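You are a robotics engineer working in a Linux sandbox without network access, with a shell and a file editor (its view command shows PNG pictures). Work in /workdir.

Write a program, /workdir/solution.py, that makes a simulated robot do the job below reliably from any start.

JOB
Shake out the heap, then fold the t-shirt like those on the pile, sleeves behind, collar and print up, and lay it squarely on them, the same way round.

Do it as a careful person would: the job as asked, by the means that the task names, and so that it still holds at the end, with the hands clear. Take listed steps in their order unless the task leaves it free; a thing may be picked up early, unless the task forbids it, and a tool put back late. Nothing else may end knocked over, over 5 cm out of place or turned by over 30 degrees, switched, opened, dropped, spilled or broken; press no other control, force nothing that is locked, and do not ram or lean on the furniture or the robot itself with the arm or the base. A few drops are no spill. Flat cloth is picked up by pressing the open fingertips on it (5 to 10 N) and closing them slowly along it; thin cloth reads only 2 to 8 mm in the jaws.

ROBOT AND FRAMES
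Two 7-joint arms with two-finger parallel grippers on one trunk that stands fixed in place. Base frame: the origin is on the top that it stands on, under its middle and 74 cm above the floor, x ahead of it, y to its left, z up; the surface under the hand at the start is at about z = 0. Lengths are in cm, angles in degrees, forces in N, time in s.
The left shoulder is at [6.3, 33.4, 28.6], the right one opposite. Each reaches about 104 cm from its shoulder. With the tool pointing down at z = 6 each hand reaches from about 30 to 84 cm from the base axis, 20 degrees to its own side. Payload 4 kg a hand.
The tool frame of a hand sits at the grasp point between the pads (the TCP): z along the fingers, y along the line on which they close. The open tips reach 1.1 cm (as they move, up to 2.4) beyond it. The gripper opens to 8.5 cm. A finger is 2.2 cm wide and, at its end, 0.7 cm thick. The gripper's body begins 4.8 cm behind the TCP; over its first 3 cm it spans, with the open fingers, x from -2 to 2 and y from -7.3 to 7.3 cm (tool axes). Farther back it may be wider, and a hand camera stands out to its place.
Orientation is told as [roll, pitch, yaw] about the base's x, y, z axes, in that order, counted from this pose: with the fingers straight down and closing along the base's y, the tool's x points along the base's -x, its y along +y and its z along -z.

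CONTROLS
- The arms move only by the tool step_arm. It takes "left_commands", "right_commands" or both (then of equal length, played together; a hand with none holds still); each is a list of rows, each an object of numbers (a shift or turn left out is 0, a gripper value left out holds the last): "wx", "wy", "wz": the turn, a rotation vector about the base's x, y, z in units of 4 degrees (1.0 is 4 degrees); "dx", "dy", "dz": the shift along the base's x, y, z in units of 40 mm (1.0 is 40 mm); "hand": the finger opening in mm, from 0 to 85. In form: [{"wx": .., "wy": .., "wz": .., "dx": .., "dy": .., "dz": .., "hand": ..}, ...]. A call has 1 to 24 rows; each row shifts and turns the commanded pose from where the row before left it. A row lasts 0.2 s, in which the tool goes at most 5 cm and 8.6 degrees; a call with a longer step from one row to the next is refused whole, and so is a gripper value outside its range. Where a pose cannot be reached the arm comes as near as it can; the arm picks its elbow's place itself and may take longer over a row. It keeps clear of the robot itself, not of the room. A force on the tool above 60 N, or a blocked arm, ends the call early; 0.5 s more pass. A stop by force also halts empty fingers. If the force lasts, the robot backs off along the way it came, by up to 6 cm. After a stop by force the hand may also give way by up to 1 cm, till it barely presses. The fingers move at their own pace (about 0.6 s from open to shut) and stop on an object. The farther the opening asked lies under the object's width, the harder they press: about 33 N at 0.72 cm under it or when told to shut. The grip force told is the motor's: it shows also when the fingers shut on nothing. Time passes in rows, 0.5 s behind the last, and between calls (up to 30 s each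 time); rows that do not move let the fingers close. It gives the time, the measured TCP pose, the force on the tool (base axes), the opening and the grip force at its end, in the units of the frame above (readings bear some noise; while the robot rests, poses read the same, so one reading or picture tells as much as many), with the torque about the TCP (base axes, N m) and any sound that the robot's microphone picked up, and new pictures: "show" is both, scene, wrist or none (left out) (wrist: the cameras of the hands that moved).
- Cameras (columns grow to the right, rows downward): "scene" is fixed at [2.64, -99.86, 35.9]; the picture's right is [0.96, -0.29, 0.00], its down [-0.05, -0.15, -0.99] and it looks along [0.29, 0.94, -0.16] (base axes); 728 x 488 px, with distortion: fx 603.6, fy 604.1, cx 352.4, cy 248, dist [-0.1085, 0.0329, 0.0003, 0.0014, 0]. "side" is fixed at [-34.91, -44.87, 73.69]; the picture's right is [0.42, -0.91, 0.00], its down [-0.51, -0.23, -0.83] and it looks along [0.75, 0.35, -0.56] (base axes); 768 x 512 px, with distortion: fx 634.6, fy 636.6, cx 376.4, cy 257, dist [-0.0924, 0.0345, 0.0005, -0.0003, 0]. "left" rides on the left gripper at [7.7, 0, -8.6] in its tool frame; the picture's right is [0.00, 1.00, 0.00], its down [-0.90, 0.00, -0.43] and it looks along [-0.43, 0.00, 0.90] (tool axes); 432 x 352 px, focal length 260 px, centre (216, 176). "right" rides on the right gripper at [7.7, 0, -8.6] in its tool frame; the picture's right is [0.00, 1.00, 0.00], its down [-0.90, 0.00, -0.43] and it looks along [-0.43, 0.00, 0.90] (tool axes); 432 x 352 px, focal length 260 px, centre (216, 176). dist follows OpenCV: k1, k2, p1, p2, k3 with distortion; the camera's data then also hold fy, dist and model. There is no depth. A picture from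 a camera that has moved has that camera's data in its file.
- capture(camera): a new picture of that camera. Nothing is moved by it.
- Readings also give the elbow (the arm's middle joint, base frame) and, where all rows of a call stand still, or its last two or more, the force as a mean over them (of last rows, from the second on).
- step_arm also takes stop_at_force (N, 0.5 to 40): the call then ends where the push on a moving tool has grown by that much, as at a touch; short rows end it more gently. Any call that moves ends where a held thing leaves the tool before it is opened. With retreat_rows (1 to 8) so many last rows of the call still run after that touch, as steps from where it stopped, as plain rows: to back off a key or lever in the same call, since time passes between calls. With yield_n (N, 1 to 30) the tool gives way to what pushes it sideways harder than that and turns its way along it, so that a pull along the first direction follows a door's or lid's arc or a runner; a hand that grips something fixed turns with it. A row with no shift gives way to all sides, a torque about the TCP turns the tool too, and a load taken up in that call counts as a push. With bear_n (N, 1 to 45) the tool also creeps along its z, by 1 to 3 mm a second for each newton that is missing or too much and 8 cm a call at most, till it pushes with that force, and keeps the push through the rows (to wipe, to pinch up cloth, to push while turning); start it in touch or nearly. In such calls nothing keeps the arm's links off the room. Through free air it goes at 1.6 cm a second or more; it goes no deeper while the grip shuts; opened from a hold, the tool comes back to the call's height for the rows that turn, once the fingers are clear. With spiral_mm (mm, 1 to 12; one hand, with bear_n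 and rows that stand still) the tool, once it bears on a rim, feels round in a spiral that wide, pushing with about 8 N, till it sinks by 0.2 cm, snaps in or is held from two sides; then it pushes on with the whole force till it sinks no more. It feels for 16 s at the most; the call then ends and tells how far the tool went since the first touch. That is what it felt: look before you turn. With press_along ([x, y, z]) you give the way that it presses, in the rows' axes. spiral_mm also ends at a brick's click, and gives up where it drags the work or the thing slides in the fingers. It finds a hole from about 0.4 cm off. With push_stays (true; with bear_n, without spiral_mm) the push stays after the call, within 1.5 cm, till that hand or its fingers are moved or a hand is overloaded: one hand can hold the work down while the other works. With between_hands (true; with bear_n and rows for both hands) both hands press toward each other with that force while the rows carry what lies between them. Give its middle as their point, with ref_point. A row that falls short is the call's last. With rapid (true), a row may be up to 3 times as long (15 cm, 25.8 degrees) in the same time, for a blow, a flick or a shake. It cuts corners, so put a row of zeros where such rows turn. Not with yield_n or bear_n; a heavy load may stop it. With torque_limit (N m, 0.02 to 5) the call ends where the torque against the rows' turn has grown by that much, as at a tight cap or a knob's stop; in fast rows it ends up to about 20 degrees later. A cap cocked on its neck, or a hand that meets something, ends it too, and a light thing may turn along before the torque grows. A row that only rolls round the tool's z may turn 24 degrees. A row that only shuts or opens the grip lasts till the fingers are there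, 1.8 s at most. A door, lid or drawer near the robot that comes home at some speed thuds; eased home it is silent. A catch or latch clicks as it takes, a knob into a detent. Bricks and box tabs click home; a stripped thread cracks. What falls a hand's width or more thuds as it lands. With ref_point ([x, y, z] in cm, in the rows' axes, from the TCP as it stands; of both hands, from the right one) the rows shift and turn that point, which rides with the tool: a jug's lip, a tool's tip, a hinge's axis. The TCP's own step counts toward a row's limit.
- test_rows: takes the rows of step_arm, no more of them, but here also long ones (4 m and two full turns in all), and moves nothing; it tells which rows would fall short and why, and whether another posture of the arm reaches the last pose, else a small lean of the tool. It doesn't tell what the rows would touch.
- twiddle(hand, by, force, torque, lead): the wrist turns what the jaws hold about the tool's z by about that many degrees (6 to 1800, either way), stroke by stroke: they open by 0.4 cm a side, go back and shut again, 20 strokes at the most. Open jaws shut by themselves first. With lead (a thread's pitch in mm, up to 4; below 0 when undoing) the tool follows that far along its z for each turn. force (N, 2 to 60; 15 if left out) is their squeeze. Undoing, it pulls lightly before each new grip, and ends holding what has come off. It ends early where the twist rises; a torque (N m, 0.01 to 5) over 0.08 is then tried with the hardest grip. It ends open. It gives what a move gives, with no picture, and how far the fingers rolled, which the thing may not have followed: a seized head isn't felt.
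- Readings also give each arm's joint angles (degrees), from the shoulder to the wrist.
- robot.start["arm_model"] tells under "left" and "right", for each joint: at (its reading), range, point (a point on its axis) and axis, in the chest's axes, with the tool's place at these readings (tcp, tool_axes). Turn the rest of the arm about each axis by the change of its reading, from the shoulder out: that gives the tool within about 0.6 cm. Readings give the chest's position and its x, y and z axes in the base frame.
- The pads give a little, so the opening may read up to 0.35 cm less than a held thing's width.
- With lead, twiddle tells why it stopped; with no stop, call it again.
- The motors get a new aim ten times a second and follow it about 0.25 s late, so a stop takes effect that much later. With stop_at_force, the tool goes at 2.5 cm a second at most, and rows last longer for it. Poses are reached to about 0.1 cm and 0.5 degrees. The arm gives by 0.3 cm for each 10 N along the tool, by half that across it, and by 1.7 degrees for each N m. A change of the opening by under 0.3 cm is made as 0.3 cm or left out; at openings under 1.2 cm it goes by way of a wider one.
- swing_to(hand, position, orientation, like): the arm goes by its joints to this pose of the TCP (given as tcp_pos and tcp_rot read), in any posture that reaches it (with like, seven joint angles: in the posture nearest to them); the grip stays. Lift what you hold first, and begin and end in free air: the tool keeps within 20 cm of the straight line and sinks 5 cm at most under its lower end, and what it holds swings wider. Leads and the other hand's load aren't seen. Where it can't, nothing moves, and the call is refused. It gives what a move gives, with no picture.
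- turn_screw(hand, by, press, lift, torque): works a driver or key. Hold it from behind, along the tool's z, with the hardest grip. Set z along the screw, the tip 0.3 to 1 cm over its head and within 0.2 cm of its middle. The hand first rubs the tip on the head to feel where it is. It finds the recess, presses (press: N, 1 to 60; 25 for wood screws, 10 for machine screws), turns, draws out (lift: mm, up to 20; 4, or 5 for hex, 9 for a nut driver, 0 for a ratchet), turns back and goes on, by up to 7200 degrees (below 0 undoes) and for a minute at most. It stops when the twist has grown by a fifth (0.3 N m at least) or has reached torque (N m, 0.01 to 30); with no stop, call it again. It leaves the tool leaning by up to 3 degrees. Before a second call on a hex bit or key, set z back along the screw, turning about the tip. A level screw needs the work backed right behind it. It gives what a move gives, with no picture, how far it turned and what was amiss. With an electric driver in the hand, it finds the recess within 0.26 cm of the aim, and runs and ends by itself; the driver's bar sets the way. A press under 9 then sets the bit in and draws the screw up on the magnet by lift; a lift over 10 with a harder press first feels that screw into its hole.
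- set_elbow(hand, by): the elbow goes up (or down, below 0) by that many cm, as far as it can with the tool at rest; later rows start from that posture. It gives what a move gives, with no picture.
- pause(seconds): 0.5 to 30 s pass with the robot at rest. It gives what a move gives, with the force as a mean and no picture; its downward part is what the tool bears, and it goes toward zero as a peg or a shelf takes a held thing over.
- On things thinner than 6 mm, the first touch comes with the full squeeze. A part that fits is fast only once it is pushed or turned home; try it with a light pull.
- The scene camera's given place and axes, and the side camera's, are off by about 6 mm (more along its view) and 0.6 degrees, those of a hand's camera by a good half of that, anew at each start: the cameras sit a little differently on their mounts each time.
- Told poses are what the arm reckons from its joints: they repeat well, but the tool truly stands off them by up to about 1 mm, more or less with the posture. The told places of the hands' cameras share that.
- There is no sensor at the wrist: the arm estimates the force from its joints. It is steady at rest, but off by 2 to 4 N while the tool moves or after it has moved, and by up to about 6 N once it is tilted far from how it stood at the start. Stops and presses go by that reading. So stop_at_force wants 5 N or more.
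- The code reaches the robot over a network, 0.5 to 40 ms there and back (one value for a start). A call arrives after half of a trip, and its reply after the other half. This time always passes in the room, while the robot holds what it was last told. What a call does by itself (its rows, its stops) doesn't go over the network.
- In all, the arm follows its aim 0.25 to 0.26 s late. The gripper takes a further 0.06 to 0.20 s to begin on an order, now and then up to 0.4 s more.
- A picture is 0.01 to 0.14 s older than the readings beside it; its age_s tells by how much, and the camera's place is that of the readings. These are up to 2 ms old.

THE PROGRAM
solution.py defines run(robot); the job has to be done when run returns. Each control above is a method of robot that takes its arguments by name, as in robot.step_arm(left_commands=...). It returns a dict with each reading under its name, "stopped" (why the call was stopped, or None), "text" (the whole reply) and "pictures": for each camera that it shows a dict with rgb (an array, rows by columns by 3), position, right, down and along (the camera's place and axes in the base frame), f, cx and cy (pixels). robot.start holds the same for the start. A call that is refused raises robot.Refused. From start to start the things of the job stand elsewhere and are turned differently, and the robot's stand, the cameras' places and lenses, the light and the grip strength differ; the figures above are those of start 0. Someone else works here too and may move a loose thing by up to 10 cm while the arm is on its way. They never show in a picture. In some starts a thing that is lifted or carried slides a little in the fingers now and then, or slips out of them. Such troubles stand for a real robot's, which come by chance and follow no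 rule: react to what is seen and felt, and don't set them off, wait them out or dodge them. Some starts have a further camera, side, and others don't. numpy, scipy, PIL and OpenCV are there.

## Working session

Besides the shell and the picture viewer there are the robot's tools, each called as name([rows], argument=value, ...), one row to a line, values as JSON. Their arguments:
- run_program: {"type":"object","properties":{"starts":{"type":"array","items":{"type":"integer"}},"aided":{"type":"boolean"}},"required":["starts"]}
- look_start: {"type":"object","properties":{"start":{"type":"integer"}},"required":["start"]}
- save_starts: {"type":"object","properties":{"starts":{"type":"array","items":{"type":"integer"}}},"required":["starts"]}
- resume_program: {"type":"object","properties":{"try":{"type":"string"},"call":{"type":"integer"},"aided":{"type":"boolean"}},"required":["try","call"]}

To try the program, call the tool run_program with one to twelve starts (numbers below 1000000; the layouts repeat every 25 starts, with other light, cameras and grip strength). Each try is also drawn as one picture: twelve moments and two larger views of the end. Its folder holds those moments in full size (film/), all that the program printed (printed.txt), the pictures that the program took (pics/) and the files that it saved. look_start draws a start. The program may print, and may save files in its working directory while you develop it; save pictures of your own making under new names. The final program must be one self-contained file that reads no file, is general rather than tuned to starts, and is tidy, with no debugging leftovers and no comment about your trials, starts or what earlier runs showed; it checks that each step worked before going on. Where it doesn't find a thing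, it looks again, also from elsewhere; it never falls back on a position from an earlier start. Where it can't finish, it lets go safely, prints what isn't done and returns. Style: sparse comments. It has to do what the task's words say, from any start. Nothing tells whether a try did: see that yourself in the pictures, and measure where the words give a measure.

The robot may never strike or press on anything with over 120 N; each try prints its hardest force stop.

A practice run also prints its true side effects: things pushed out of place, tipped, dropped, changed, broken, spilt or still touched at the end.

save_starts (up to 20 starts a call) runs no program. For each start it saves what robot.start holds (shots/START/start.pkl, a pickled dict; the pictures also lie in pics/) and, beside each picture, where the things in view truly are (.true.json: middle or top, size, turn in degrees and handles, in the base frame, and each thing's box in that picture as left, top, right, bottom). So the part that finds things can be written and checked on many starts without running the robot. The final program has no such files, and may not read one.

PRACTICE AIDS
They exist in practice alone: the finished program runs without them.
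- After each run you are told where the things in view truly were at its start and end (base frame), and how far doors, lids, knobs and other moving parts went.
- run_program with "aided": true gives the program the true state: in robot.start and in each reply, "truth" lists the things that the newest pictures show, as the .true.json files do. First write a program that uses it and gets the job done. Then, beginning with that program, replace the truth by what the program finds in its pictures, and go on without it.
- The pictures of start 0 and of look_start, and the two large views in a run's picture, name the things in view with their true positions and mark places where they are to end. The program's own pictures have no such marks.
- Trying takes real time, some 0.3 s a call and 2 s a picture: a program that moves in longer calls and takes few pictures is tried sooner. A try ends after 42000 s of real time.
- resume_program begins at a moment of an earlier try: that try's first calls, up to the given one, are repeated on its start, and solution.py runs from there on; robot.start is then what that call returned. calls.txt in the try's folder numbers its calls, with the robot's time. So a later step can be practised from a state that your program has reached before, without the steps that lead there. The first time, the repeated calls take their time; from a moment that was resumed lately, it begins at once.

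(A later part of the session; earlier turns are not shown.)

```bash
cd /workdir && for d in runs/042_*; do echo $d; grep -h "^CASE\|^CAN\|^RESULT\|^RETRY\|^PILE" $d/log.txt | cut -c1-330; done
```

```text
runs/042_start20
PILE [-19.4 -17.1] [-66.7  22.5  18.5   4.7]
CASE 0 [35.7  9.4] 122 plans [27, 27, 27, 27, 30, 30, 30, 32]
CAN True 27 spare 0.6
RESULT ok
CASE 1 [39.4  4.9] 71 plans [26, 27, 27, 27, 29, 29, 30, 31]
CAN False 26 spare 0.6
CAN False 27 spare 0.6
CAN False 27 spare 0.6
CAN False 27 spare 0.6
CAN True 29 spare 0.8
RESULT ok
CASE 2 [35.8  7.1] 105 plans [26, 26, 26, 27, 29, 29, 29, 31]
CAN True 26 spare 0.6
RESULT ok
CASE 3 [37.2  5.2] 101 plans [26, 26, 26, 26, 29, 29, 29, 31]
CAN True 26 spare 0.6
RESULT ok
runs/042_start21
PILE [-17.9 -15.9] [-21.2  22.   18.3   5.2]
CASE 0 [34.9 14. ] 120 plans [27, 27, 28, 28, 28, 28, 28, 31]
CAN True 27 spare 0.1
RESULT ok
CASE 1 [42. 11.] 101 plans [28, 29, 29, 29, 29, 30, 30, 32]
CAN True 28 spare 0.1
RESULT ok
CASE 2 [36.7  7. ] 77 plans [28, 28, 28, 28, 28, 29, 29, 30]
CAN True 28 spare 0.1
RESULT ok
CASE 3 [37.8 10. ] 99 plans [27, 28, 28, 28, 28, 28, 29, 31]
CAN True 27 spare 0.1
RESULT ok
runs/042_start609
PILE [-19.1 -11.1] [-44.6  22.4  18.7   3.7]
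CASE 0 [39.   7.3] 109 plans [62, 63, 64, 65, 65, 68, 68, 69]
CAN False 62 spare 0.0
CAN False 63 spare 0.0
CAN True 64 spare -0.5
RETRY 2 t: 107.5 / left_tcp_pos: [-19.55, -3.73, 14.86] / left_tcp_rot: [45.0, 34.9, 17.3] / left_force: [-0.3, 0.5, -0.1] / left_moment: [-0.04, 0.4, -0.06] / left_width: 3.53 / left_finger_force: 0.0 / left_joint angles: [95.0, 50.7, -4.0, 85.3, -39.6, 83.5, 98.2] / left_elbow: [3.69, 0.59, 55.31] / right_tcp_pos: [-31.41, -11
RESULT ok
RETRY 2 t: 110.7 / left_tcp_pos: [-19.59, -3.71, 15.29] / left_tcp_rot: [45.1, 34.9, 17.3] / left_force: [-0.5, 1.4, 0.3] / left_moment: [-0.32, 0.02, -0.08] / left_width: 8.5 / left_finger_force: 0.1 / left_joint angles: [95.0, 50.3, -4.2, 85.2, -39.5, 83.8, 97.8] / left_elbow: [3.7, 0.7, 55.51] / left hand out of reach, approa
RETRY 1 t: 111.4 / left_tcp_pos: [-19.59, -3.71, 15.29] / left_tcp_rot: [45.1, 34.9, 17.3] / left_force: [-0.4, 1.4, 0.3] / left_moment: [-0.32, 0.03, -0.08] / left_width: 8.5 / left_finger_force: 0.2 / left_joint angles: [95.0, 50.3, -4.2, 85.2, -39.5, 83.8, 97.8] / left_elbow: [3.7, 0.7, 55.51] / left hand out of reach, approa
RETRY 0 t: 112.2 / left_tcp_pos: [-19.59, -3.71, 15.29] / left_tcp_rot: [45.1, 34.9, 17.3] / left_force: [-0.4, 1.4, 0.3] / left_moment: [-0.32, 0.03, -0.08] / left_width: 8.5 / left_finger_force: 0.0 / left_joint angles: [95.0, 50.3, -4.2, 85.2, -39.5, 83.8, 97.8] / left_elbow: [3.7, 0.7, 55.51] / left hand out of reach, approa
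RETRY 2 t: 113.7 / left_tcp_pos: [-19.59, -3.71, 15.29] / left_tcp_rot: [45.1, 34.9, 17.3] / left_force: [-0.5, 1.4, 0.2] / left_moment: [-0.32, 0.03, -0.08] / left_width: 8.5 / left_finger_force: 0.0 / left_joint angles: [95.0, 50.3, -4.2, 85.2, -39.5, 83.8, 97.8] / left_elbow: [3.7, 0.7, 55.51] / left hand out of reach, approa
RETRY 1 t: 114.4 / left_tcp_pos: [-19.59, -3.71, 15.29] / left_tcp_rot: [45.1, 34.9, 17.3] / left_force: [-0.5, 1.4, 0.2] / left_moment: [-0.31, 0.04, -0.08] / left_width: 8.5 / left_finger_force: 0.0 / left_joint angles: [95.0, 50.3, -4.2, 85.2, -39.5, 83.8, 97.8] / left_elbow: [3.7, 0.7, 55.51] / left hand out of reach, approa
RETRY 0 t: 115.2 / left_tcp_pos: [-19.59, -3.71, 15.29] / left_tcp_rot: [45.1, 34.9, 17.3] / left_force: [-0.4, 1.4, 0.2] / left_moment: [-0.31, 0.03, -0.09] / left_width: 8.5 / left_finger_force: 0.1 / left_joint angles: [95.0, 50.3, -4.2, 85.2, -39.5, 83.8, 97.8] / left_elbow: [3.7, 0.7, 55.51] / left hand out of reach, approa
RETRY 2 t: 117.6 / left_tcp_pos: [-19.59, -3.71, 15.29] / left_tcp_rot: [45.1, 34.9, 17.3] / left_force: [-0.4, 1.4, 0.2] / left_moment: [-0.31, 0.04, -0.08] / left_width: 8.5 / left_finger_force: 0.1 / left_joint angles: [95.0, 50.3, -4.2, 85.2, -39.5, 83.8, 97.8] / left_elbow: [3.7, 0.7, 55.51] / left hand out of reach, approa
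RETRY 1 t: 118.3 / left_tcp_pos: [-19.59, -3.71, 15.29] / left_tcp_rot: [45.1, 34.9, 17.3] / left_force: [-0.4, 1.4, 0.3] / left_moment: [-0.31, 0.03, -0.08] / left_width: 8.5 / left_finger_force: 0.1 / left_joint angles: [95.0, 50.3, -4.2, 85.2, -39.5, 83.8, 97.8] / left_elbow: [3.7, 0.7, 55.51] / left hand out of reach, approa
RETRY 0 t: 119.1 / left_tcp_pos: [-19.59, -3.71, 15.29] / left_tcp_rot: [45.1, 34.9, 17.3] / left_force: [-0.4, 1.4, 0.3] / left_moment: [-0.31, 0.04, -0.08] / left_width: 8.5 / left_finger_force: 0.0 / left_joint angles: [95.0, 50.3, -4.2, 85.2, -39.5, 83.8, 97.8] / left_elbow: [3.7, 0.7, 55.51] / left hand out of reach, approa
RETRY 2 t: 122.0 / left_tcp_pos: [-19.59, -3.71, 15.29] / left_tcp_rot: [45.1, 34.9, 17.3] / left_force: [-0.5, 1.4, 0.2] / left_moment: [-0.31, 0.03, -0.08] / left_width: 8.5 / left_finger_force: 0.0 / left_joint angles: [95.0, 50.3, -4.2, 85.2, -39.5, 83.8, 97.8] / left_elbow: [3.7, 0.7, 55.51] / left hand out of reach, approa
RETRY 1 t: 122.7 / left_tcp_pos: [-19.59, -3.71, 15.29] / left_tcp_rot: [45.1, 34.9, 17.3] / left_force: [-0.4, 1.4, 0.2] / left_moment: [-0.32, 0.04, -0.08] / left_width: 8.5 / left_finger_force: 0.1 / left_joint angles: [95.0, 50.3, -4.2, 85.2, -39.5, 83.8, 97.8] / left_elbow: [3.7, 0.7, 55.51] / left hand out of reach, approa
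RETRY 0 t: 123.4 / left_tcp_pos: [-19.59, -3.71, 15.29] / left_tcp_rot: [45.1, 34.9, 17.3] / left_force: [-0.4, 1.4, 0.2] / left_moment: [-0.31, 0.04, -0.08] / left_width: 8.5 / left_finger_force: 0.0 / left_joint angles: [95.0, 50.3, -4.2, 85.2, -39.5, 83.8, 97.8] / left_elbow: [3.7, 0.7, 55.51] / left hand out of reach, approa
RETRY 2 t: 125.0 / left_tcp_pos: [-19.59, -3.71, 15.29] / left_tcp_rot: [45.1, 34.9, 17.3] / left_force: [-0.4, 1.4, 0.3] / left_moment: [-0.32, 0.03, -0.07] / left_width: 8.5 / left_finger_force: 0.0 / left_joint angles: [95.0, 50.3, -4.2, 85.2, -39.5, 83.8, 97.8] / left_elbow: [3.7, 0.7, 55.51] / left hand out of reach, approa
RETRY 1 t: 125.7 / left_tcp_pos: [-19.59, -3.71, 15.29] / left_tcp_rot: [45.1, 34.9, 17.3] / left_force: [-0.4, 1.4, 0.2] / left_moment: [-0.31, 0.04, -0.08] / left_width: 8.5 / left_finger_force: 0.1 / left_joint angles: [95.0, 50.3, -4.2, 85.2, -39.5, 83.8, 97.8] / left_elbow: [3.7, 0.7, 55.51] / left hand out of reach, approa
RETRY 0 t: 126.4 / left_tcp_pos: [-19.59, -3.71, 15.29] / left_tcp_rot: [45.1, 34.9, 17.3] / left_force: [-0.5, 1.4, 0.2] / left_moment: [-0.31, 0.04, -0.08] / left_width: 8.5 / left_finger_force: 0.0 / left_joint angles: [95.0, 50.3, -4.2, 85.2, -39.5, 83.8, 97.8] / left_elbow: [3.7, 0.7, 55.51] / left hand out of reach, approa
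RETRY 2 t: 128.5 / left_tcp_pos: [-19.59, -3.71, 15.29] / left_tcp_rot: [45.1, 34.9, 17.3] / left_force: [-0.4, 1.4, 0.2] / left_moment: [-0.31, 0.04, -0.09] / left_width: 8.5 / left_finger_force: 0.0 / left_joint angles: [95.0, 50.3, -4.2, 85.2, -39.5, 83.8, 97.8] / left_elbow: [3.7, 0.7, 55.51] / left hand out of reach, approa
RETRY 1 t: 129.3 / left_tcp_pos: [-19.59, -3.71, 15.29] / left_tcp_rot: [45.1, 34.9, 17.3] / left_force: [-0.4, 1.4, 0.3] / left_moment: [-0.32, 0.04, -0.09] / left_width: 8.5 / left_finger_force: 0.0 / left_joint angles: [95.0, 50.3, -4.2, 85.2, -39.5, 83.8, 97.8] / left_elbow: [3.7, 0.7, 55.51] / left hand out of reach, approa
RETRY 0 t: 130.0 / left_tcp_pos: [-19.59, -3.71, 15.29] / left_tcp_rot: [45.1, 34.9, 17.3] / left_force: [-0.4, 1.5, 0.3] / left_moment: [-0.32, 0.04, -0.08] / left_width: 8.5 / left_finger_force: 0.0 / left_joint angles: [95.0, 50.3, -4.2, 85.2, -39.5, 83.8, 97.8] / left_elbow: [3.7, 0.7, 55.51] / left hand out of reach, approa
RETRY 2 t: 131.6 / left_tcp_pos: [-19.59, -3.71, 15.29] / left_tcp_rot: [45.1, 34.9, 17.3] / left_force: [-0.4, 1.4, 0.2] / left_moment: [-0.31, 0.04, -0.08] / left_width: 8.5 / left_finger_force: 0.1 / left_joint angles: [95.0, 50.3, -4.2, 85.2, -39.5, 83.8, 97.8] / left_elbow: [3.7, 0.7, 55.51] / left hand out of reach, approa
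RETRY 1 t: 132.3 / left_tcp_pos: [-19.59, -3.71, 15.29] / left_tcp_rot: [45.1, 34.9, 17.3] / left_force: [-0.5, 1.5, 0.2] / left_moment: [-0.31, 0.03, -0.08] / left_width: 8.5 / left_finger_force: 0.0 / left_joint angles: [95.0, 50.3, -4.2, 85.2, -39.5, 83.8, 97.8] / left_elbow: [3.7, 0.7, 55.51] / left hand out of reach, approa
RETRY 0 t: 133.0 / left_tcp_pos: [-19.59, -3.71, 15.29] / left_tcp_rot: [45.1, 34.9, 17.3] / left_force: [-0.4, 1.5, 0.3] / left_moment: [-0.32, 0.03, -0.08] / left_width: 8.5 / left_finger_force: 0.1 / left_joint angles: [95.0, 50.3, -4.2, 85.2, -39.5, 83.8, 97.8] / left_elbow: [3.7, 0.7, 55.51] / left hand out of reach, approa
RETRY 2 t: 135.8 / left_tcp_pos: [-19.59, -3.71, 15.29] / left_tcp_rot: [45.1, 34.9, 17.3] / left_force: [-0.4, 1.4, 0.3] / left_moment: [-0.32, 0.03, -0.08] / left_width: 8.5 / left_finger_force: 0.0 / left_joint angles: [95.0, 50.3, -4.2, 85.2, -39.5, 83.8, 97.8] / left_elbow: [3.7, 0.7, 55.51] / left hand out of reach, approa
RETRY 1 t: 136.5 / left_tcp_pos: [-19.59, -3.71, 15.29] / left_tcp_rot: [45.1, 34.9, 17.3] / left_force: [-0.4, 1.4, 0.3] / left_moment: [-0.32, 0.03, -0.07] / left_width: 8.5 / left_finger_force: 0.0 / left_joint angles: [95.0, 50.3, -4.2, 85.2, -39.5, 83.8, 97.8] / left_elbow: [3.7, 0.7, 55.51] / left hand out of reach, approa
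RETRY 0 t: 137.2 / left_tcp_pos: [-19.59, -3.71, 15.29] / left_tcp_rot: [45.1, 34.9, 17.3] / left_force: [-0.5, 1.5, 0.3] / left_moment: [-0.31, 0.03, -0.07] / left_width: 8.5 / left_finger_force: 0.0 / left_joint angles: [95.0, 50.3, -4.2, 85.2, -39.5, 83.8, 97.8] / left_elbow: [3.7, 0.7, 55.51] / left hand out of reach, approa
RETRY 2 t: 138.9 / left_tcp_pos: [-19.59, -3.71, 15.29] / left_tcp_rot: [45.1, 34.9, 17.3] / left_force: [-0.4, 1.5, 0.3] / left_moment: [-0.31, 0.04, -0.08] / left_width: 8.5 / left_finger_force: 0.0 / left_joint angles: [95.0, 50.3, -4.2, 85.2, -39.5, 83.8, 97.8] / left_elbow: [3.7, 0.7, 55.51] / left hand out of reach, approa
RETRY 1 t: 139.6 / left_tcp_pos: [-19.59, -3.71, 15.29] / left_tcp_rot: [45.1, 34.9, 17.3] / left_force: [-0.4, 1.4, 0.3] / left_moment: [-0.31, 0.03, -0.08] / left_width: 8.5 / left_finger_force: 0.0 / left_joint angles: [95.0, 50.3, -4.2, 85.2, -39.5, 83.8, 97.8] / left_elbow: [3.7, 0.7, 55.51] / left hand out of reach, approa
RETRY 0 t: 140.4 / left_tcp_pos: [-19.59, -3.71, 15.29] / left_tcp_rot: [45.1, 34.9, 17.3] / left_force: [-0.4, 1.4, 0.3] / left_moment: [-0.31, 0.03, -0.08] / left_width: 8.5 / left_finger_force: 0.1 / left_joint angles: [95.0, 50.3, -4.2, 85.2, -39.5, 83.8, 97.8] / left_elbow: [3.7, 0.7, 55.51] / left hand out of reach, approa
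CASE 1 [36.9 15.3] 133 plans [63, 65, 66, 67, 67, 70, 70, 71]
CAN True 63 spare 0.0
RETRY 2 t: 222.7 / left_tcp_pos: [-19.33, -3.71, 15.38] / left_tcp_rot: [46.4, -30.5, 72.6] / left_force: [-0.1, 1.6, 0.8] / left_moment: [-0.29, 0.12, 0.19] / left_width: 3.46 / left_finger_force: 0.0 / left_joint angles: [95.8, 49.5, -2.9, 85.4, -39.4, 83.9, 14.4] / left_elbow: [3.28, 1.13, 55.92] / right_tcp_pos: [-31.12, -11
RESULT ok
CASE 2 [35.1 14.7] 99 plans [62, 63, 63, 64, 65, 67, 67, 69]
RETRY 2 t: 245.0 / left_tcp_pos: [-19.33, -3.65, 15.58] / left_tcp_rot: [46.1, -30.2, 72.7] / left_force: [-0.3, 2.2, 0.2] / left_moment: [-0.24, 0.19, 0.11] / left_width: 4.48 / left_finger_force: 0.1 / left_joint angles: [95.9, 49.0, -2.9, 85.7, -39.3, 83.7, 14.2] / left_elbow: [3.31, 1.4, 56.19] / right_tcp_pos: [-31.1, -11.6
RETRY 1 t: 246.5 / left_tcp_pos: [-19.33, -3.65, 15.58] / left_tcp_rot: [46.1, -30.2, 72.7] / left_force: [-0.3, 2.3, 0.2] / left_moment: [-0.24, 0.18, 0.11] / left_width: 4.48 / left_finger_force: 0.0 / left_joint angles: [95.9, 49.0, -2.9, 85.7, -39.3, 83.7, 14.2] / left_elbow: [3.31, 1.4, 56.19] / right_tcp_pos: [-31.1, -11.6
RETRY 0 t: 248.1 / left_tcp_pos: [-19.33, -3.65, 15.58] / left_tcp_rot: [46.1, -30.2, 72.7] / left_force: [-0.2, 2.2, 0.2] / left_moment: [-0.24, 0.18, 0.11] / left_width: 4.48 / left_finger_force: 0.1 / left_joint angles: [95.9, 49.0, -2.9, 85.7, -39.3, 83.7, 14.2] / left_elbow: [3.31, 1.4, 56.19] / right_tcp_pos: [-31.1, -11.6
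RESULT a hand fell short t: 248.8
CASE 3 [37.6 14.5] 101 plans [62, 64, 64, 66, 66, 67, 68, 69]
RETRY 2 t: 268.1 / left_tcp_pos: [-19.33, -3.65, 15.58] / left_tcp_rot: [46.1, -30.2, 72.7] / left_force: [-0.3, 2.2, 0.3] / left_moment: [-0.25, 0.17, 0.1] / left_width: 4.48 / left_finger_force: 0.1 / left_joint angles: [95.9, 49.0, -2.9, 85.7, -39.3, 83.7, 14.2] / left_elbow: [3.31, 1.4, 56.19] / right_tcp_pos: [-31.1, -11.69
RETRY 1 t: 269.6 / left_tcp_pos: [-19.33, -3.65, 15.58] / left_tcp_rot: [46.1, -30.2, 72.7] / left_force: [-0.3, 2.2, 0.3] / left_moment: [-0.25, 0.17, 0.1] / left_width: 4.48 / left_finger_force: 0.2 / left_joint angles: [95.9, 49.0, -2.9, 85.7, -39.3, 83.7, 14.2] / left_elbow: [3.31, 1.4, 56.19] / right_tcp_pos: [-31.1, -11.69
RETRY 0 t: 271.1 / left_tcp_pos: [-19.33, -3.65, 15.58] / left_tcp_rot: [46.1, -30.2, 72.7] / left_force: [-0.3, 2.2, 0.3] / left_moment: [-0.25, 0.17, 0.1] / left_width: 4.48 / left_finger_force: 0.1 / left_joint angles: [95.9, 49.0, -2.9, 85.7, -39.3, 83.7, 14.2] / left_elbow: [3.31, 1.4, 56.19] / right_tcp_pos: [-31.1, -11.69
RESULT a hand fell short t: 271.9
runs/042_start612
PILE [-17.6 -14.3] [-59.1  22.3  18.4   4.8]
CASE 0 [37.2 10.2] 106 plans [33, 34, 34, 36, 38, 39, 39, 40]
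CAN True 33 spare 0.5
RETRY 2 t: 89.0 / left_tcp_pos: [-15.11, -5.44, 10.85] / left_tcp_rot: [38.5, 14.0, 26.2] / left_force: [1.0, 0.4, -0.2] / left_moment: [-0.01, 0.01, 0.03] / left_width: 3.51 / left_finger_force: 0.0 / left_joint angles: [85.9, 50.6, -20.7, 86.1, -17.9, 70.6, 65.7] / left_elbow: [8.91, 0.7, 55.5] / left hand out of reach, approa
RETRY 1 t: 91.2 / left_tcp_pos: [-15.11, -5.44, 11.15] / left_tcp_rot: [38.5, 14.1, 26.1] / left_force: [1.0, -0.1, -0.4] / left_moment: [-0.06, -0.06, 0.03] / left_width: 3.51 / left_finger_force: 0.0 / left_joint angles: [95.8, 48.1, -3.3, 86.6, -29.4, 75.0, 75.6] / left_elbow: [3.39, 1.81, 56.69] / right_tcp_pos: [-28.31, -11
RETRY 0 t: 91.9 / left_tcp_pos: [-15.09, -5.48, 11.67] / left_tcp_rot: [38.5, 14.1, 26.2] / left_force: [0.3, 0.3, 0.9] / left_moment: [-0.17, -0.19, 0.01] / left_width: 3.51 / left_finger_force: 0.0 / left_joint angles: [95.7, 47.6, -3.5, 86.4, -29.2, 75.5, 75.2] / left_elbow: [3.49, 2.0, 56.98] / left hand out of reach, approa
RESULT a hand fell short t: 92.6
RETRY 2 t: 94.8 / left_tcp_pos: [-15.12, -5.47, 11.86] / left_tcp_rot: [38.5, 14.1, 26.2] / left_force: [0.7, -0.3, 0.5] / left_moment: [-0.02, -0.11, 0.04] / left_width: 8.51 / left_finger_force: 0.1 / left_joint angles: [95.7, 47.5, -3.5, 86.3, -29.2, 75.8, 75.1] / left_elbow: [3.5, 2.1, 56.99] / left hand out of reach, approa
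RETRY 1 t: 95.6 / left_tcp_pos: [-15.12, -5.47, 11.86] / left_tcp_rot: [38.5, 14.1, 26.2] / left_force: [0.6, -0.3, 0.5] / left_moment: [-0.01, -0.12, 0.04] / left_width: 8.51 / left_finger_force: 0.0 / left_joint angles: [95.7, 47.5, -3.5, 86.3, -29.2, 75.8, 75.1] / left_elbow: [3.5, 2.1, 56.99] / left hand out of reach, approa
RETRY 0 t: 96.3 / left_tcp_pos: [-15.12, -5.47, 11.86] / left_tcp_rot: [38.5, 14.1, 26.2] / left_force: [0.8, -0.1, 0.6] / left_moment: [-0.04, -0.1, 0.08] / left_width: 8.51 / left_finger_force: 0.0 / left_joint angles: [95.7, 47.5, -3.5, 86.3, -29.2, 75.8, 75.1] / left_elbow: [3.5, 2.1, 56.99] / left hand out of reach, approac
< truncated lines 93-153 >
...angles: [95.9, 44.6, -1.3, 88.6, -37.1, 73.2, -90.4] / left_elbow: [3.5, 3.6, 58.61] / left hand out of reach, appr
RETRY 0 t: 88.4 / left_tcp_pos: [-17.19, -7.3, 14.01] / left_tcp_rot: [-33.5, -26.7, -158.9] / left_force: [1.9, 0.9, -3.2] / left_moment: [0.01, 0.49, 0.31] / left_width: 3.52 / left_finger_force: 0.1 / left_joint angles: [95.9, 44.6, -1.3, 88.6, -37.1, 73.2, -90.4] / left_elbow: [3.5, 3.6, 58.61] / left hand out of reach, appr
RESULT a hand fell short t: 89.1
CASE 1 [35.3  7.7] 127 plans [28, 28, 29, 30, 30, 31, 32, 32]
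CAN True 28 spare 0.6
RETRY 2 t: 159.3 / left_tcp_pos: [-17.32, -7.22, 13.76] / left_tcp_rot: [-33.6, -26.3, -159.4] / left_force: [0.8, 0.6, -4.0] / left_moment: [0.16, 0.54, -0.01] / left_width: 3.52 / left_finger_force: 0.0 / left_joint angles: [96.3, 45.0, -1.3, 88.3, -36.8, 73.3, -90.6] / left_elbow: [3.3, 3.38, 58.39] / right_tcp_pos: [-31.41, 
RETRY 1 t: 160.0 / left_tcp_pos: [-17.31, -7.21, 14.26] / left_tcp_rot: [-33.5, -26.3, -158.9] / left_force: [-0.2, 0.6, -2.9] / left_moment: [0.05, 0.26, 0.23] / left_width: 3.52 / left_finger_force: 0.0 / left_joint angles: [96.2, 44.3, -1.3, 88.5, -36.9, 73.5, -91.1] / left_elbow: [3.39, 3.7, 58.7] / left hand out of reach, a
RETRY 0 t: 160.7 / left_tcp_pos: [-17.31, -7.2, 14.23] / left_tcp_rot: [-33.6, -26.3, -158.9] / left_force: [-0.1, 0.5, -2.9] / left_moment: [0.06, 0.26, 0.24] / left_width: 3.52 / left_finger_force: 0.2 / left_joint angles: [96.2, 44.4, -1.3, 88.5, -36.9, 73.5, -91.1] / left_elbow: [3.39, 3.7, 58.7] / left hand out of reach, ap
RESULT a hand fell short t: 161.4
CASE 2 [35.3  5.6] 85 plans [27, 27, 27, 29, 29, 29, 31, 31]
RETRY 2 t: 175.2 / left_tcp_pos: [-17.34, -7.22, 14.31] / left_tcp_rot: [-33.6, -26.3, -158.9] / left_force: [0.1, 0.7, -2.4] / left_moment: [-0.03, 0.25, 0.06] / left_width: 4.51 / left_finger_force: 0.0 / left_joint angles: [96.2, 44.3, -1.3, 88.4, -36.9, 73.6, -91.1] / left_elbow: [3.41, 3.71, 58.7] / left hand out of reach, 
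RETRY 1 t: 175.9 / left_tcp_pos: [-17.34, -7.22, 14.31] / left_tcp_rot: [-33.6, -26.3, -158.9] / left_force: [-0.3, 0.8, -2.3] / left_moment: [-0.03, 0.21, 0.04] / left_width: 4.51 / left_finger_force: 0.0 / left_joint angles: [96.2, 44.3, -1.3, 88.4, -36.9, 73.6, -91.1] / left_elbow: [3.41, 3.71, 58.7] / left hand out of reach,
RETRY 0 t: 176.6 / left_tcp_pos: [-17.34, -7.22, 14.31] / left_tcp_rot: [-33.6, -26.3, -158.9] / left_force: [-0.1, 0.5, -2.4] / left_moment: [0.0, 0.24, 0.03] / left_width: 4.51 / left_finger_force: 0.0 / left_joint angles: [96.2, 44.3, -1.3, 88.4, -36.9, 73.6, -91.1] / left_elbow: [3.41, 3.71, 58.7] / left hand out of reach, a
RESULT a hand fell short t: 177.4
CASE 3 [33.   5.8] 88 plans [26, 26, 27, 28, 28, 28, 30, 30]
RESULT noway
RETRY 2 t: 193.1 / left_tcp_pos: [-17.34, -7.22, 14.31] / left_tcp_rot: [-33.6, -26.3, -158.9] / left_force: [-0.1, 0.6, -2.3] / left_moment: [-0.01, 0.22, 0.04] / left_width: 4.51 / left_finger_force: 0.0 / left_joint angles: [96.2, 44.3, -1.3, 88.4, -36.9, 73.6, -91.1] / left_elbow: [3.41, 3.71, 58.7] / left hand out of reach,
RETRY 1 t: 193.8 / left_tcp_pos: [-17.34, -7.22, 14.31] / left_tcp_rot: [-33.6, -26.3, -158.9] / left_force: [-0.2, 0.7, -2.5] / left_moment: [-0.02, 0.23, 0.05] / left_width: 4.51 / left_finger_force: 0.0 / left_joint angles: [96.2, 44.3, -1.3, 88.4, -36.9, 73.6, -91.1] / left_elbow: [3.41, 3.71, 58.7] / left hand out of reach,
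RETRY 0 t: 194.6 / left_tcp_pos: [-17.34, -7.22, 14.31] / left_tcp_rot: [-33.6, -26.3, -158.9] / left_force: [-0.3, 0.7, -2.4] / left_moment: [-0.02, 0.21, 0.04] / left_width: 4.51 / left_finger_force: 0.1 / left_joint angles: [96.2, 44.3, -1.3, 88.4, -36.9, 73.6, -91.1] / left_elbow: [3.41, 3.71, 58.7] / left hand out of reach,
RESULT a hand fell short t: 195.3
runs/042_start633
PILE [-22.4 -17.1] [-64.4  22.5  18.5   4.2]
CASE 0 [37.8 15.1] 117 plans [30, 31, 31, 31, 31, 32, 33, 35]
CAN True 30 spare 0.6
RETRY 2 t: 91.8 / left_tcp_pos: [-18.45, -7.52, 14.2] / left_tcp_rot: [-34.4, -28.1, -157.4] / left_force: [-1.6, 0.8, -3.1] / left_moment: [0.08, -0.13, -0.08] / left_width: 3.52 / left_finger_force: 0.0 / left_joint angles: [97.7, 44.8, 1.0, 88.8, -40.7, 73.8, -89.1] / left_elbow: [2.5, 3.49, 58.39] / right_tcp_pos: [-32.29, -
RETRY 1 t: 92.5 / left_tcp_pos: [-18.45, -7.52, 14.31] / left_tcp_rot: [-34.3, -28.1, -157.4] / left_force: [-0.9, -0.2, -2.3] / left_moment: [0.15, -0.1, -0.14] / left_width: 3.52 / left_finger_force: 0.1 / left_joint angles: [97.7, 44.7, 1.0, 88.8, -40.6, 73.8, -89.2] / left_elbow: [2.6, 3.59, 58.51] / left hand out of reach, 
RETRY 0 t: 93.2 / left_tcp_pos: [-18.45, -7.53, 14.3] / left_tcp_rot: [-34.4, -28.1, -157.4] / left_force: [-0.9, -0.2, -2.3] / left_moment: [0.15, -0.11, -0.14] / left_width: 3.52 / left_finger_force: 0.1 / left_joint angles: [97.7, 44.7, 1.0, 88.8, -40.6, 73.8, -89.2] / left_elbow: [2.6, 3.59, 58.51] / left hand out of reach, 
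RESULT a hand fell short t: 93.9
CASE 1 [38.  18.5] 120 plans [30, 32, 32, 32, 32, 33, 34, 36]
CAN False 30 spare 0.6
CAN False 32 spare 0.6
CAN False 32 spare 0.8
CAN False 32 spare 0.8
CAN False 32 spare 0.8
CAN True 33 spare 0.4
RETRY 2 t: 195.9 / left_tcp_pos: [-18.43, -7.63, 12.1] / left_tcp_rot: [-35.0, -27.5, -156.2] / left_force: [-2.7, -0.5, -0.2] / left_moment: [0.18, -0.35, -0.29] / left_width: 3.52 / left_finger_force: 0.1 / left_joint angles: [85.3, 49.2, -20.0, 88.6, -27.5, 64.8, -99.5] / left_elbow: [9.19, 1.5, 56.3] / left hand out of reach
RETRY 1 t: 198.2 / left_tcp_pos: [-18.47, -7.6, 12.41] / left_tcp_rot: [-35.0, -27.5, -156.1] / left_force: [-0.7, 1.2, 0.3] / left_moment: [-0.12, 0.04, -0.04] / left_width: 3.52 / left_finger_force: 0.1 / left_joint angles: [96.3, 46.7, -1.2, 89.1, -40.0, 71.3, -89.7] / left_elbow: [3.2, 2.51, 57.39] / right_tcp_pos: [-32.44, 
RETRY 0 t: 198.9 / left_tcp_pos: [-18.46, -7.6, 12.39] / left_tcp_rot: [-35.0, -27.5, -156.1] / left_force: [-0.7, 1.1, 0.2] / left_moment: [-0.11, 0.05, -0.03] / left_width: 3.52 / left_finger_force: 0.0 / left_joint angles: [96.3, 46.8, -1.3, 89.1, -40.0, 71.2, -89.7] / left_elbow: [3.2, 2.51, 57.39] / left hand out of reach, 
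RESULT a hand fell short t: 199.6
CASE 2 [37.3  7.1] 103 plans [28, 28, 29, 30, 30, 30, 32, 33]
RETRY 2 t: 217.6 / left_tcp_pos: [-15.2, -9.16, 12.57] / left_tcp_rot: [-34.3, -27.8, -153.5] / left_force: [-2.2, 1.6, -0.2] / left_moment: [-0.07, -0.28, -0.14] / left_width: 4.52 / left_finger_force: 0.0 / left_joint angles: [60.0, 68.4, -68.9, 87.6, 20.1, 62.7, -138.5] / left_elbow: [26.28, -0.19, 44.7] / left hand out of re
CAN True 28 spare 0.6
RETRY 2 t: 251.7 / left_tcp_pos: [-18.36, -7.57, 12.58] / left_tcp_rot: [-34.8, -28.1, -157.2] / left_force: [-1.8, 1.3, -0.1] / left_moment: [-0.02, -0.29, -0.22] / left_width: 3.52 / left_finger_force: 0.0 / left_joint angles: [86.5, 48.4, -17.8, 88.5, -29.1, 66.1, -97.4] / left_elbow: [8.49, 1.8, 56.69] / left hand out of rea
RETRY 1 t: 253.9 / left_tcp_pos: [-18.34, -7.57, 13.64] / left_tcp_rot: [-34.9, -28.3, -157.1] / left_force: [-1.2, 1.0, -0.5] / left_moment: [-0.05, -0.07, -0.18] / left_width: 3.52 / left_finger_force: 0.2 / left_joint angles: [95.4, 45.8, -2.3, 88.7, -39.1, 72.4, -89.9] / left_elbow: [3.7, 3.0, 58.0] / right_tcp_pos: [-32.28,
RETRY 0 t: 254.6 / left_tcp_pos: [-18.34, -7.54, 14.25] / left_tcp_rot: [-34.4, -28.1, -157.3] / left_force: [-2.5, 0.6, 0.1] / left_moment: [-0.03, -0.44, -0.23] / left_width: 3.52 / left_finger_force: 0.1 / left_joint angles: [95.6, 44.9, -2.3, 88.6, -38.8, 72.7, -90.6] / left_elbow: [3.6, 3.39, 58.38] / left hand out of reach
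RESULT a hand fell short t: 255.3
CASE 3 [39.7 14.4] 105 plans [30, 31, 31, 31, 32, 33, 35, 35]
RETRY 2 t: 272.2 / left_tcp_pos: [-18.34, -7.54, 14.22] / left_tcp_rot: [-34.5, -28.1, -157.3] / left_force: [-2.4, 0.8, 0.0] / left_moment: [-0.05, -0.41, -0.21] / left_width: 4.52 / left_finger_force: 0.1 / left_joint angles: [95.6, 45.0, -2.3, 88.6, -38.8, 72.7, -90.6] / left_elbow: [3.6, 3.39, 58.38] / left hand out of reach
RETRY 1 t: 272.9 / left_tcp_pos: [-18.33, -7.54, 14.22] / left_tcp_rot: [-34.5, -28.1, -157.3] / left_force: [-2.3, 0.9, 0.0] / left_moment: [-0.05, -0.41, -0.2] / left_width: 4.52 / left_finger_force: 0.0 / left_joint angles: [95.6, 45.0, -2.3, 88.6, -38.8, 72.7, -90.6] / left_elbow: [3.6, 3.39, 58.38] / left hand out of reach,
RETRY 0 t: 273.6 / left_tcp_pos: [-18.33, -7.54, 14.22] / left_tcp_rot: [-34.5, -28.1, -157.3] / left_force: [-2.4, 0.8, 0.0] / left_moment: [-0.05, -0.41, -0.21] / left_width: 4.52 / left_finger_force: 0.1 / left_joint angles: [95.6, 45.0, -2.3, 88.6, -38.8, 72.7, -90.6] / left_elbow: [3.6, 3.39, 58.38] / left hand out of reach
RESULT a hand fell short t: 274.4
runs/042_start635
PILE [ 26.4 -41.6] [53.9 21.7 18.1  4.8]
CASE 0 [37.4 -9.8] 145 plans [25, 25, 45, 87, 97]
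CAN True 25 spare 0.6
RESULT ok
CASE 1 [37.1 -7.4] 146 plans [25, 26, 49, 88, 101]
CAN True 25 spare 0.6
RESULT ok
CASE 2 [36.9 -6.8] 145 plans [26, 35, 104]
CAN True 26 spare 0.6
RESULT ok
CASE 3 [37.9 -9.6] 154 plans [25, 25, 45, 88, 94]
CAN True 25 spare 0.6
RESULT ok
runs/042_start643
PILE [-18.2 -15. ] [-21.   22.6  18.6   4. ]
CASE 0 [40.3 15.2] 117 plans [31, 31, 32, 32, 32, 33, 34, 34]
CAN True 31 spare 0.6
RESULT ok
CASE 1 [37.2  5.7] 103 plans [29, 30, 31, 31, 31, 32, 33, 33]
CAN True 29 spare 0.6
RESULT ok
CASE 2 [39.9 14.9] 127 plans [31, 31, 31, 31, 33, 34, 34, 35]
CAN True 31 spare 0.6
RESULT ok
CASE 3 [36.4 10.1] 104 plans [30, 30, 30, 30, 31, 31, 32, 33]
CAN True 30 spare 0.6
RESULT ok
runs/042_start644
PILE [-20.4 -18.7] [-63.8  22.8  18.5   3.7]
CASE 0 [31.1  7.8] 117 plans [26, 26, 26, 29, 29, 29, 30, 30]
CAN False 26 spare 0.6
CAN False 26 spare 0.6
CAN False 26 spare 0.6
CAN True 29 spare 1.1
RESULT ok
CASE 1 [32.2 10.5] 82 plans [26, 26, 26, 29, 29, 29, 30, 30]
CAN True 26 spare 0.6
RESULT ok
CASE 2 [36.4  6.8] 76 plans [26, 26, 27, 30, 30, 30, 31, 31]
CAN False 26 spare 0.6
CAN False 26 spare 0.6
CAN False 27 spare 0.6
CAN False 30 spare 1.2
CAN False 30 spare 1.2
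CAN False 30 spare 1.3
CAN False 31 spare 0.6
CAN False 31 spare 0.6
CAN False 32 spare 0.6
CAN False 36 spare 1.0
CAN False 36 spare 0.9
CAN True 36 spare 1.1
RESULT ok
CASE 3 [35.1  1.6] 104 plans [26, 26, 26, 29, 29, 29, 30, 30]
CAN True 26 spare 0.6
RESULT ok
runs/042_start649
PILE [-19.4 -12.3] [-55.5  22.   18.2   5.4]
CASE 0 [36.6 13.6] 121 plans [44, 45, 45, 47, 48, 48, 48, 48]
CAN False 44 spare 0.3
CAN True 45 spare 0.3
RETRY 2 t: 97.2 / left_tcp_pos: [-17.61, -4.18, 10.92] / left_tcp_rot: [39.7, 27.2, 15.0] / left_force: [-0.4, -0.3, 2.5] / left_moment: [0.05, -0.38, -0.19] / left_width: 3.51 / left_finger_force: 0.2 / left_joint angles: [65.4, 77.5, -75.9, 84.7, 27.7, 73.6, 40.7] / left_elbow: [23.99, -3.8, 38.29] / left hand out of reach, ap
RETRY 1 t: 99.6 / left_tcp_pos: [-17.61, -4.18, 11.11] / left_tcp_rot: [39.6, 27.2, 14.9] / left_force: [0.4, 0.3, 3.1] / left_moment: [-0.11, -0.41, 0.19] / left_width: 3.51 / left_finger_force: 0.0 / left_joint angles: [70.3, 65.5, -56.2, 84.9, 7.6, 69.0, 57.8] / left_elbow: [19.61, -2.6, 46.51] / left hand out of reach, appro
RETRY 0 t: 101.2 / left_tcp_pos: [-17.6, -4.18, 11.11] / left_tcp_rot: [39.6, 27.2, 15.0] / left_force: [0.6, 0.3, 3.2] / left_moment: [-0.13, -0.41, 0.21] / left_width: 3.51 / left_finger_force: 0.1 / left_joint angles: [70.2, 65.5, -56.3, 84.9, 7.7, 68.9, 57.7] / left_elbow: [19.61, -2.6, 46.51] / left hand out of reach, appro
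RESULT a hand fell short t: 101.9
CASE 1 [41.8  9.4] 101 plans [42, 45, 45, 46, 48, 48, 48, 48]
CAN False 42 spare 0.1
CAN True 45 spare 0.3
RETRY 2 t: 237.4 / left_tcp_pos: [-17.53, -3.98, 14.71] / left_tcp_rot: [43.4, -18.0, 61.2] / left_force: [1.1, 0.2, 1.3] / left_moment: [0.03, -0.18, 0.12] / left_width: 3.51 / left_finger_force: 0.0 / left_joint angles: [95.2, 47.3, -5.9, 85.3, -31.7, 80.3, 26.1] / left_elbow: [3.7, 2.21, 57.2] / left hand out of reach, approa
RETRY 1 t: 238.1 / left_tcp_pos: [-17.56, -4.04, 15.07] / left_tcp_rot: [43.5, -18.0, 61.1] / left_force: [0.8, 0.3, 1.1] / left_moment: [-0.02, -0.14, 0.02] / left_width: 3.51 / left_finger_force: 0.1 / left_joint angles: [95.2, 47.0, -6.0, 85.1, -31.7, 80.8, 25.8] / left_elbow: [3.79, 2.3, 57.31] / left hand out of reach, appr
RETRY 0 t: 238.8 / left_tcp_pos: [-17.54, -4.02, 15.8] / left_tcp_rot: [43.5, -18.0, 61.1] / left_force: [1.3, -0.4, 2.0] / left_moment: [0.01, -0.24, 0.01] / left_width: 3.51 / left_finger_force: 0.0 / left_joint angles: [95.1, 46.3, -6.1, 84.8, -31.6, 81.5, 25.3] / left_elbow: [3.81, 2.7, 57.69] / left hand out of reach, appro
RESULT a hand fell short t: 239.6
CASE 2 [37.1 15. ] 101 plans [41, 44, 44, 45, 46, 47, 48, 48]
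RETRY 2 t: 257.0 / left_tcp_pos: [-17.54, -4.02, 15.78] / left_tcp_rot: [43.5, -18.0, 61.1] / left_force: [1.2, -0.2, 2.0] / left_moment: [-0.01, -0.25, 0.03] / left_width: 4.51 / left_finger_force: 0.1 / left_joint angles: [95.1, 46.4, -6.1, 84.8, -31.6, 81.5, 25.3] / left_elbow: [3.81, 2.7, 57.72] / left hand out of reach, app
RETRY 1 t: 257.7 / left_tcp_pos: [-17.54, -4.03, 15.78] / left_tcp_rot: [43.5, -18.0, 61.1] / left_force: [1.2, -0.2, 2.1] / left_moment: [-0.01, -0.25, 0.02] / left_width: 4.51 / left_finger_force: 0.1 / left_joint angles: [95.1, 46.4, -6.1, 84.8, -31.6, 81.5, 25.3] / left_elbow: [3.81, 2.7, 57.72] / left hand out of reach, app
RETRY 0 t: 258.5 / left_tcp_pos: [-17.54, -4.02, 15.78] / left_tcp_rot: [43.5, -18.0, 61.1] / left_force: [1.3, -0.2, 2.1] / left_moment: [-0.01, -0.24, 0.03] / left_width: 4.51 / left_finger_force: 0.1 / left_joint angles: [95.1, 46.4, -6.1, 84.8, -31.6, 81.5, 25.3] / left_elbow: [3.81, 2.7, 57.72] / left hand out of reach, app
RESULT a hand fell short t: 259.2
CASE 3 [35.4 12.1] 98 plans [41, 43, 43, 44, 47, 47, 47, 48]
RETRY 2 t: 278.8 / left_tcp_pos: [-17.54, -4.02, 15.78] / left_tcp_rot: [43.5, -18.0, 61.1] / left_force: [1.2, -0.4, 2.2] / left_moment: [0.0, -0.25, 0.02] / left_width: 4.51 / left_finger_force: 0.0 / left_joint angles: [95.1, 46.4, -6.1, 84.8, -31.6, 81.5, 25.3] / left_elbow: [3.81, 2.7, 57.72] / left hand out of reach, appro
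RETRY 1 t: 279.6 / left_tcp_pos: [-17.54, -4.02, 15.78] / left_tcp_rot: [43.5, -18.0, 61.1] / left_force: [1.3, -0.2, 2.2] / left_moment: [-0.03, -0.25, 0.04] / left_width: 4.51 / left_finger_force: 0.1 / left_joint angles: [95.1, 46.4, -6.1, 84.8, -31.6, 81.5, 25.3] / left_elbow: [3.81, 2.7, 57.72] / left hand out of reach, app
RETRY 0 t: 280.3 / left_tcp_pos: [-17.54, -4.03, 15.78] / left_tcp_rot: [43.5, -18.0, 61.1] / left_force: [1.3, -0.3, 2.2] / left_moment: [-0.02, -0.26, 0.02] / left_width: 4.51 / left_finger_force: 0.0 / left_joint angles: [95.1, 46.4, -6.1, 84.8, -31.6, 81.5, 25.3] / left_elbow: [3.81, 2.7, 57.72] / left hand out of reach, app
RESULT a hand fell short t: 281.1
```

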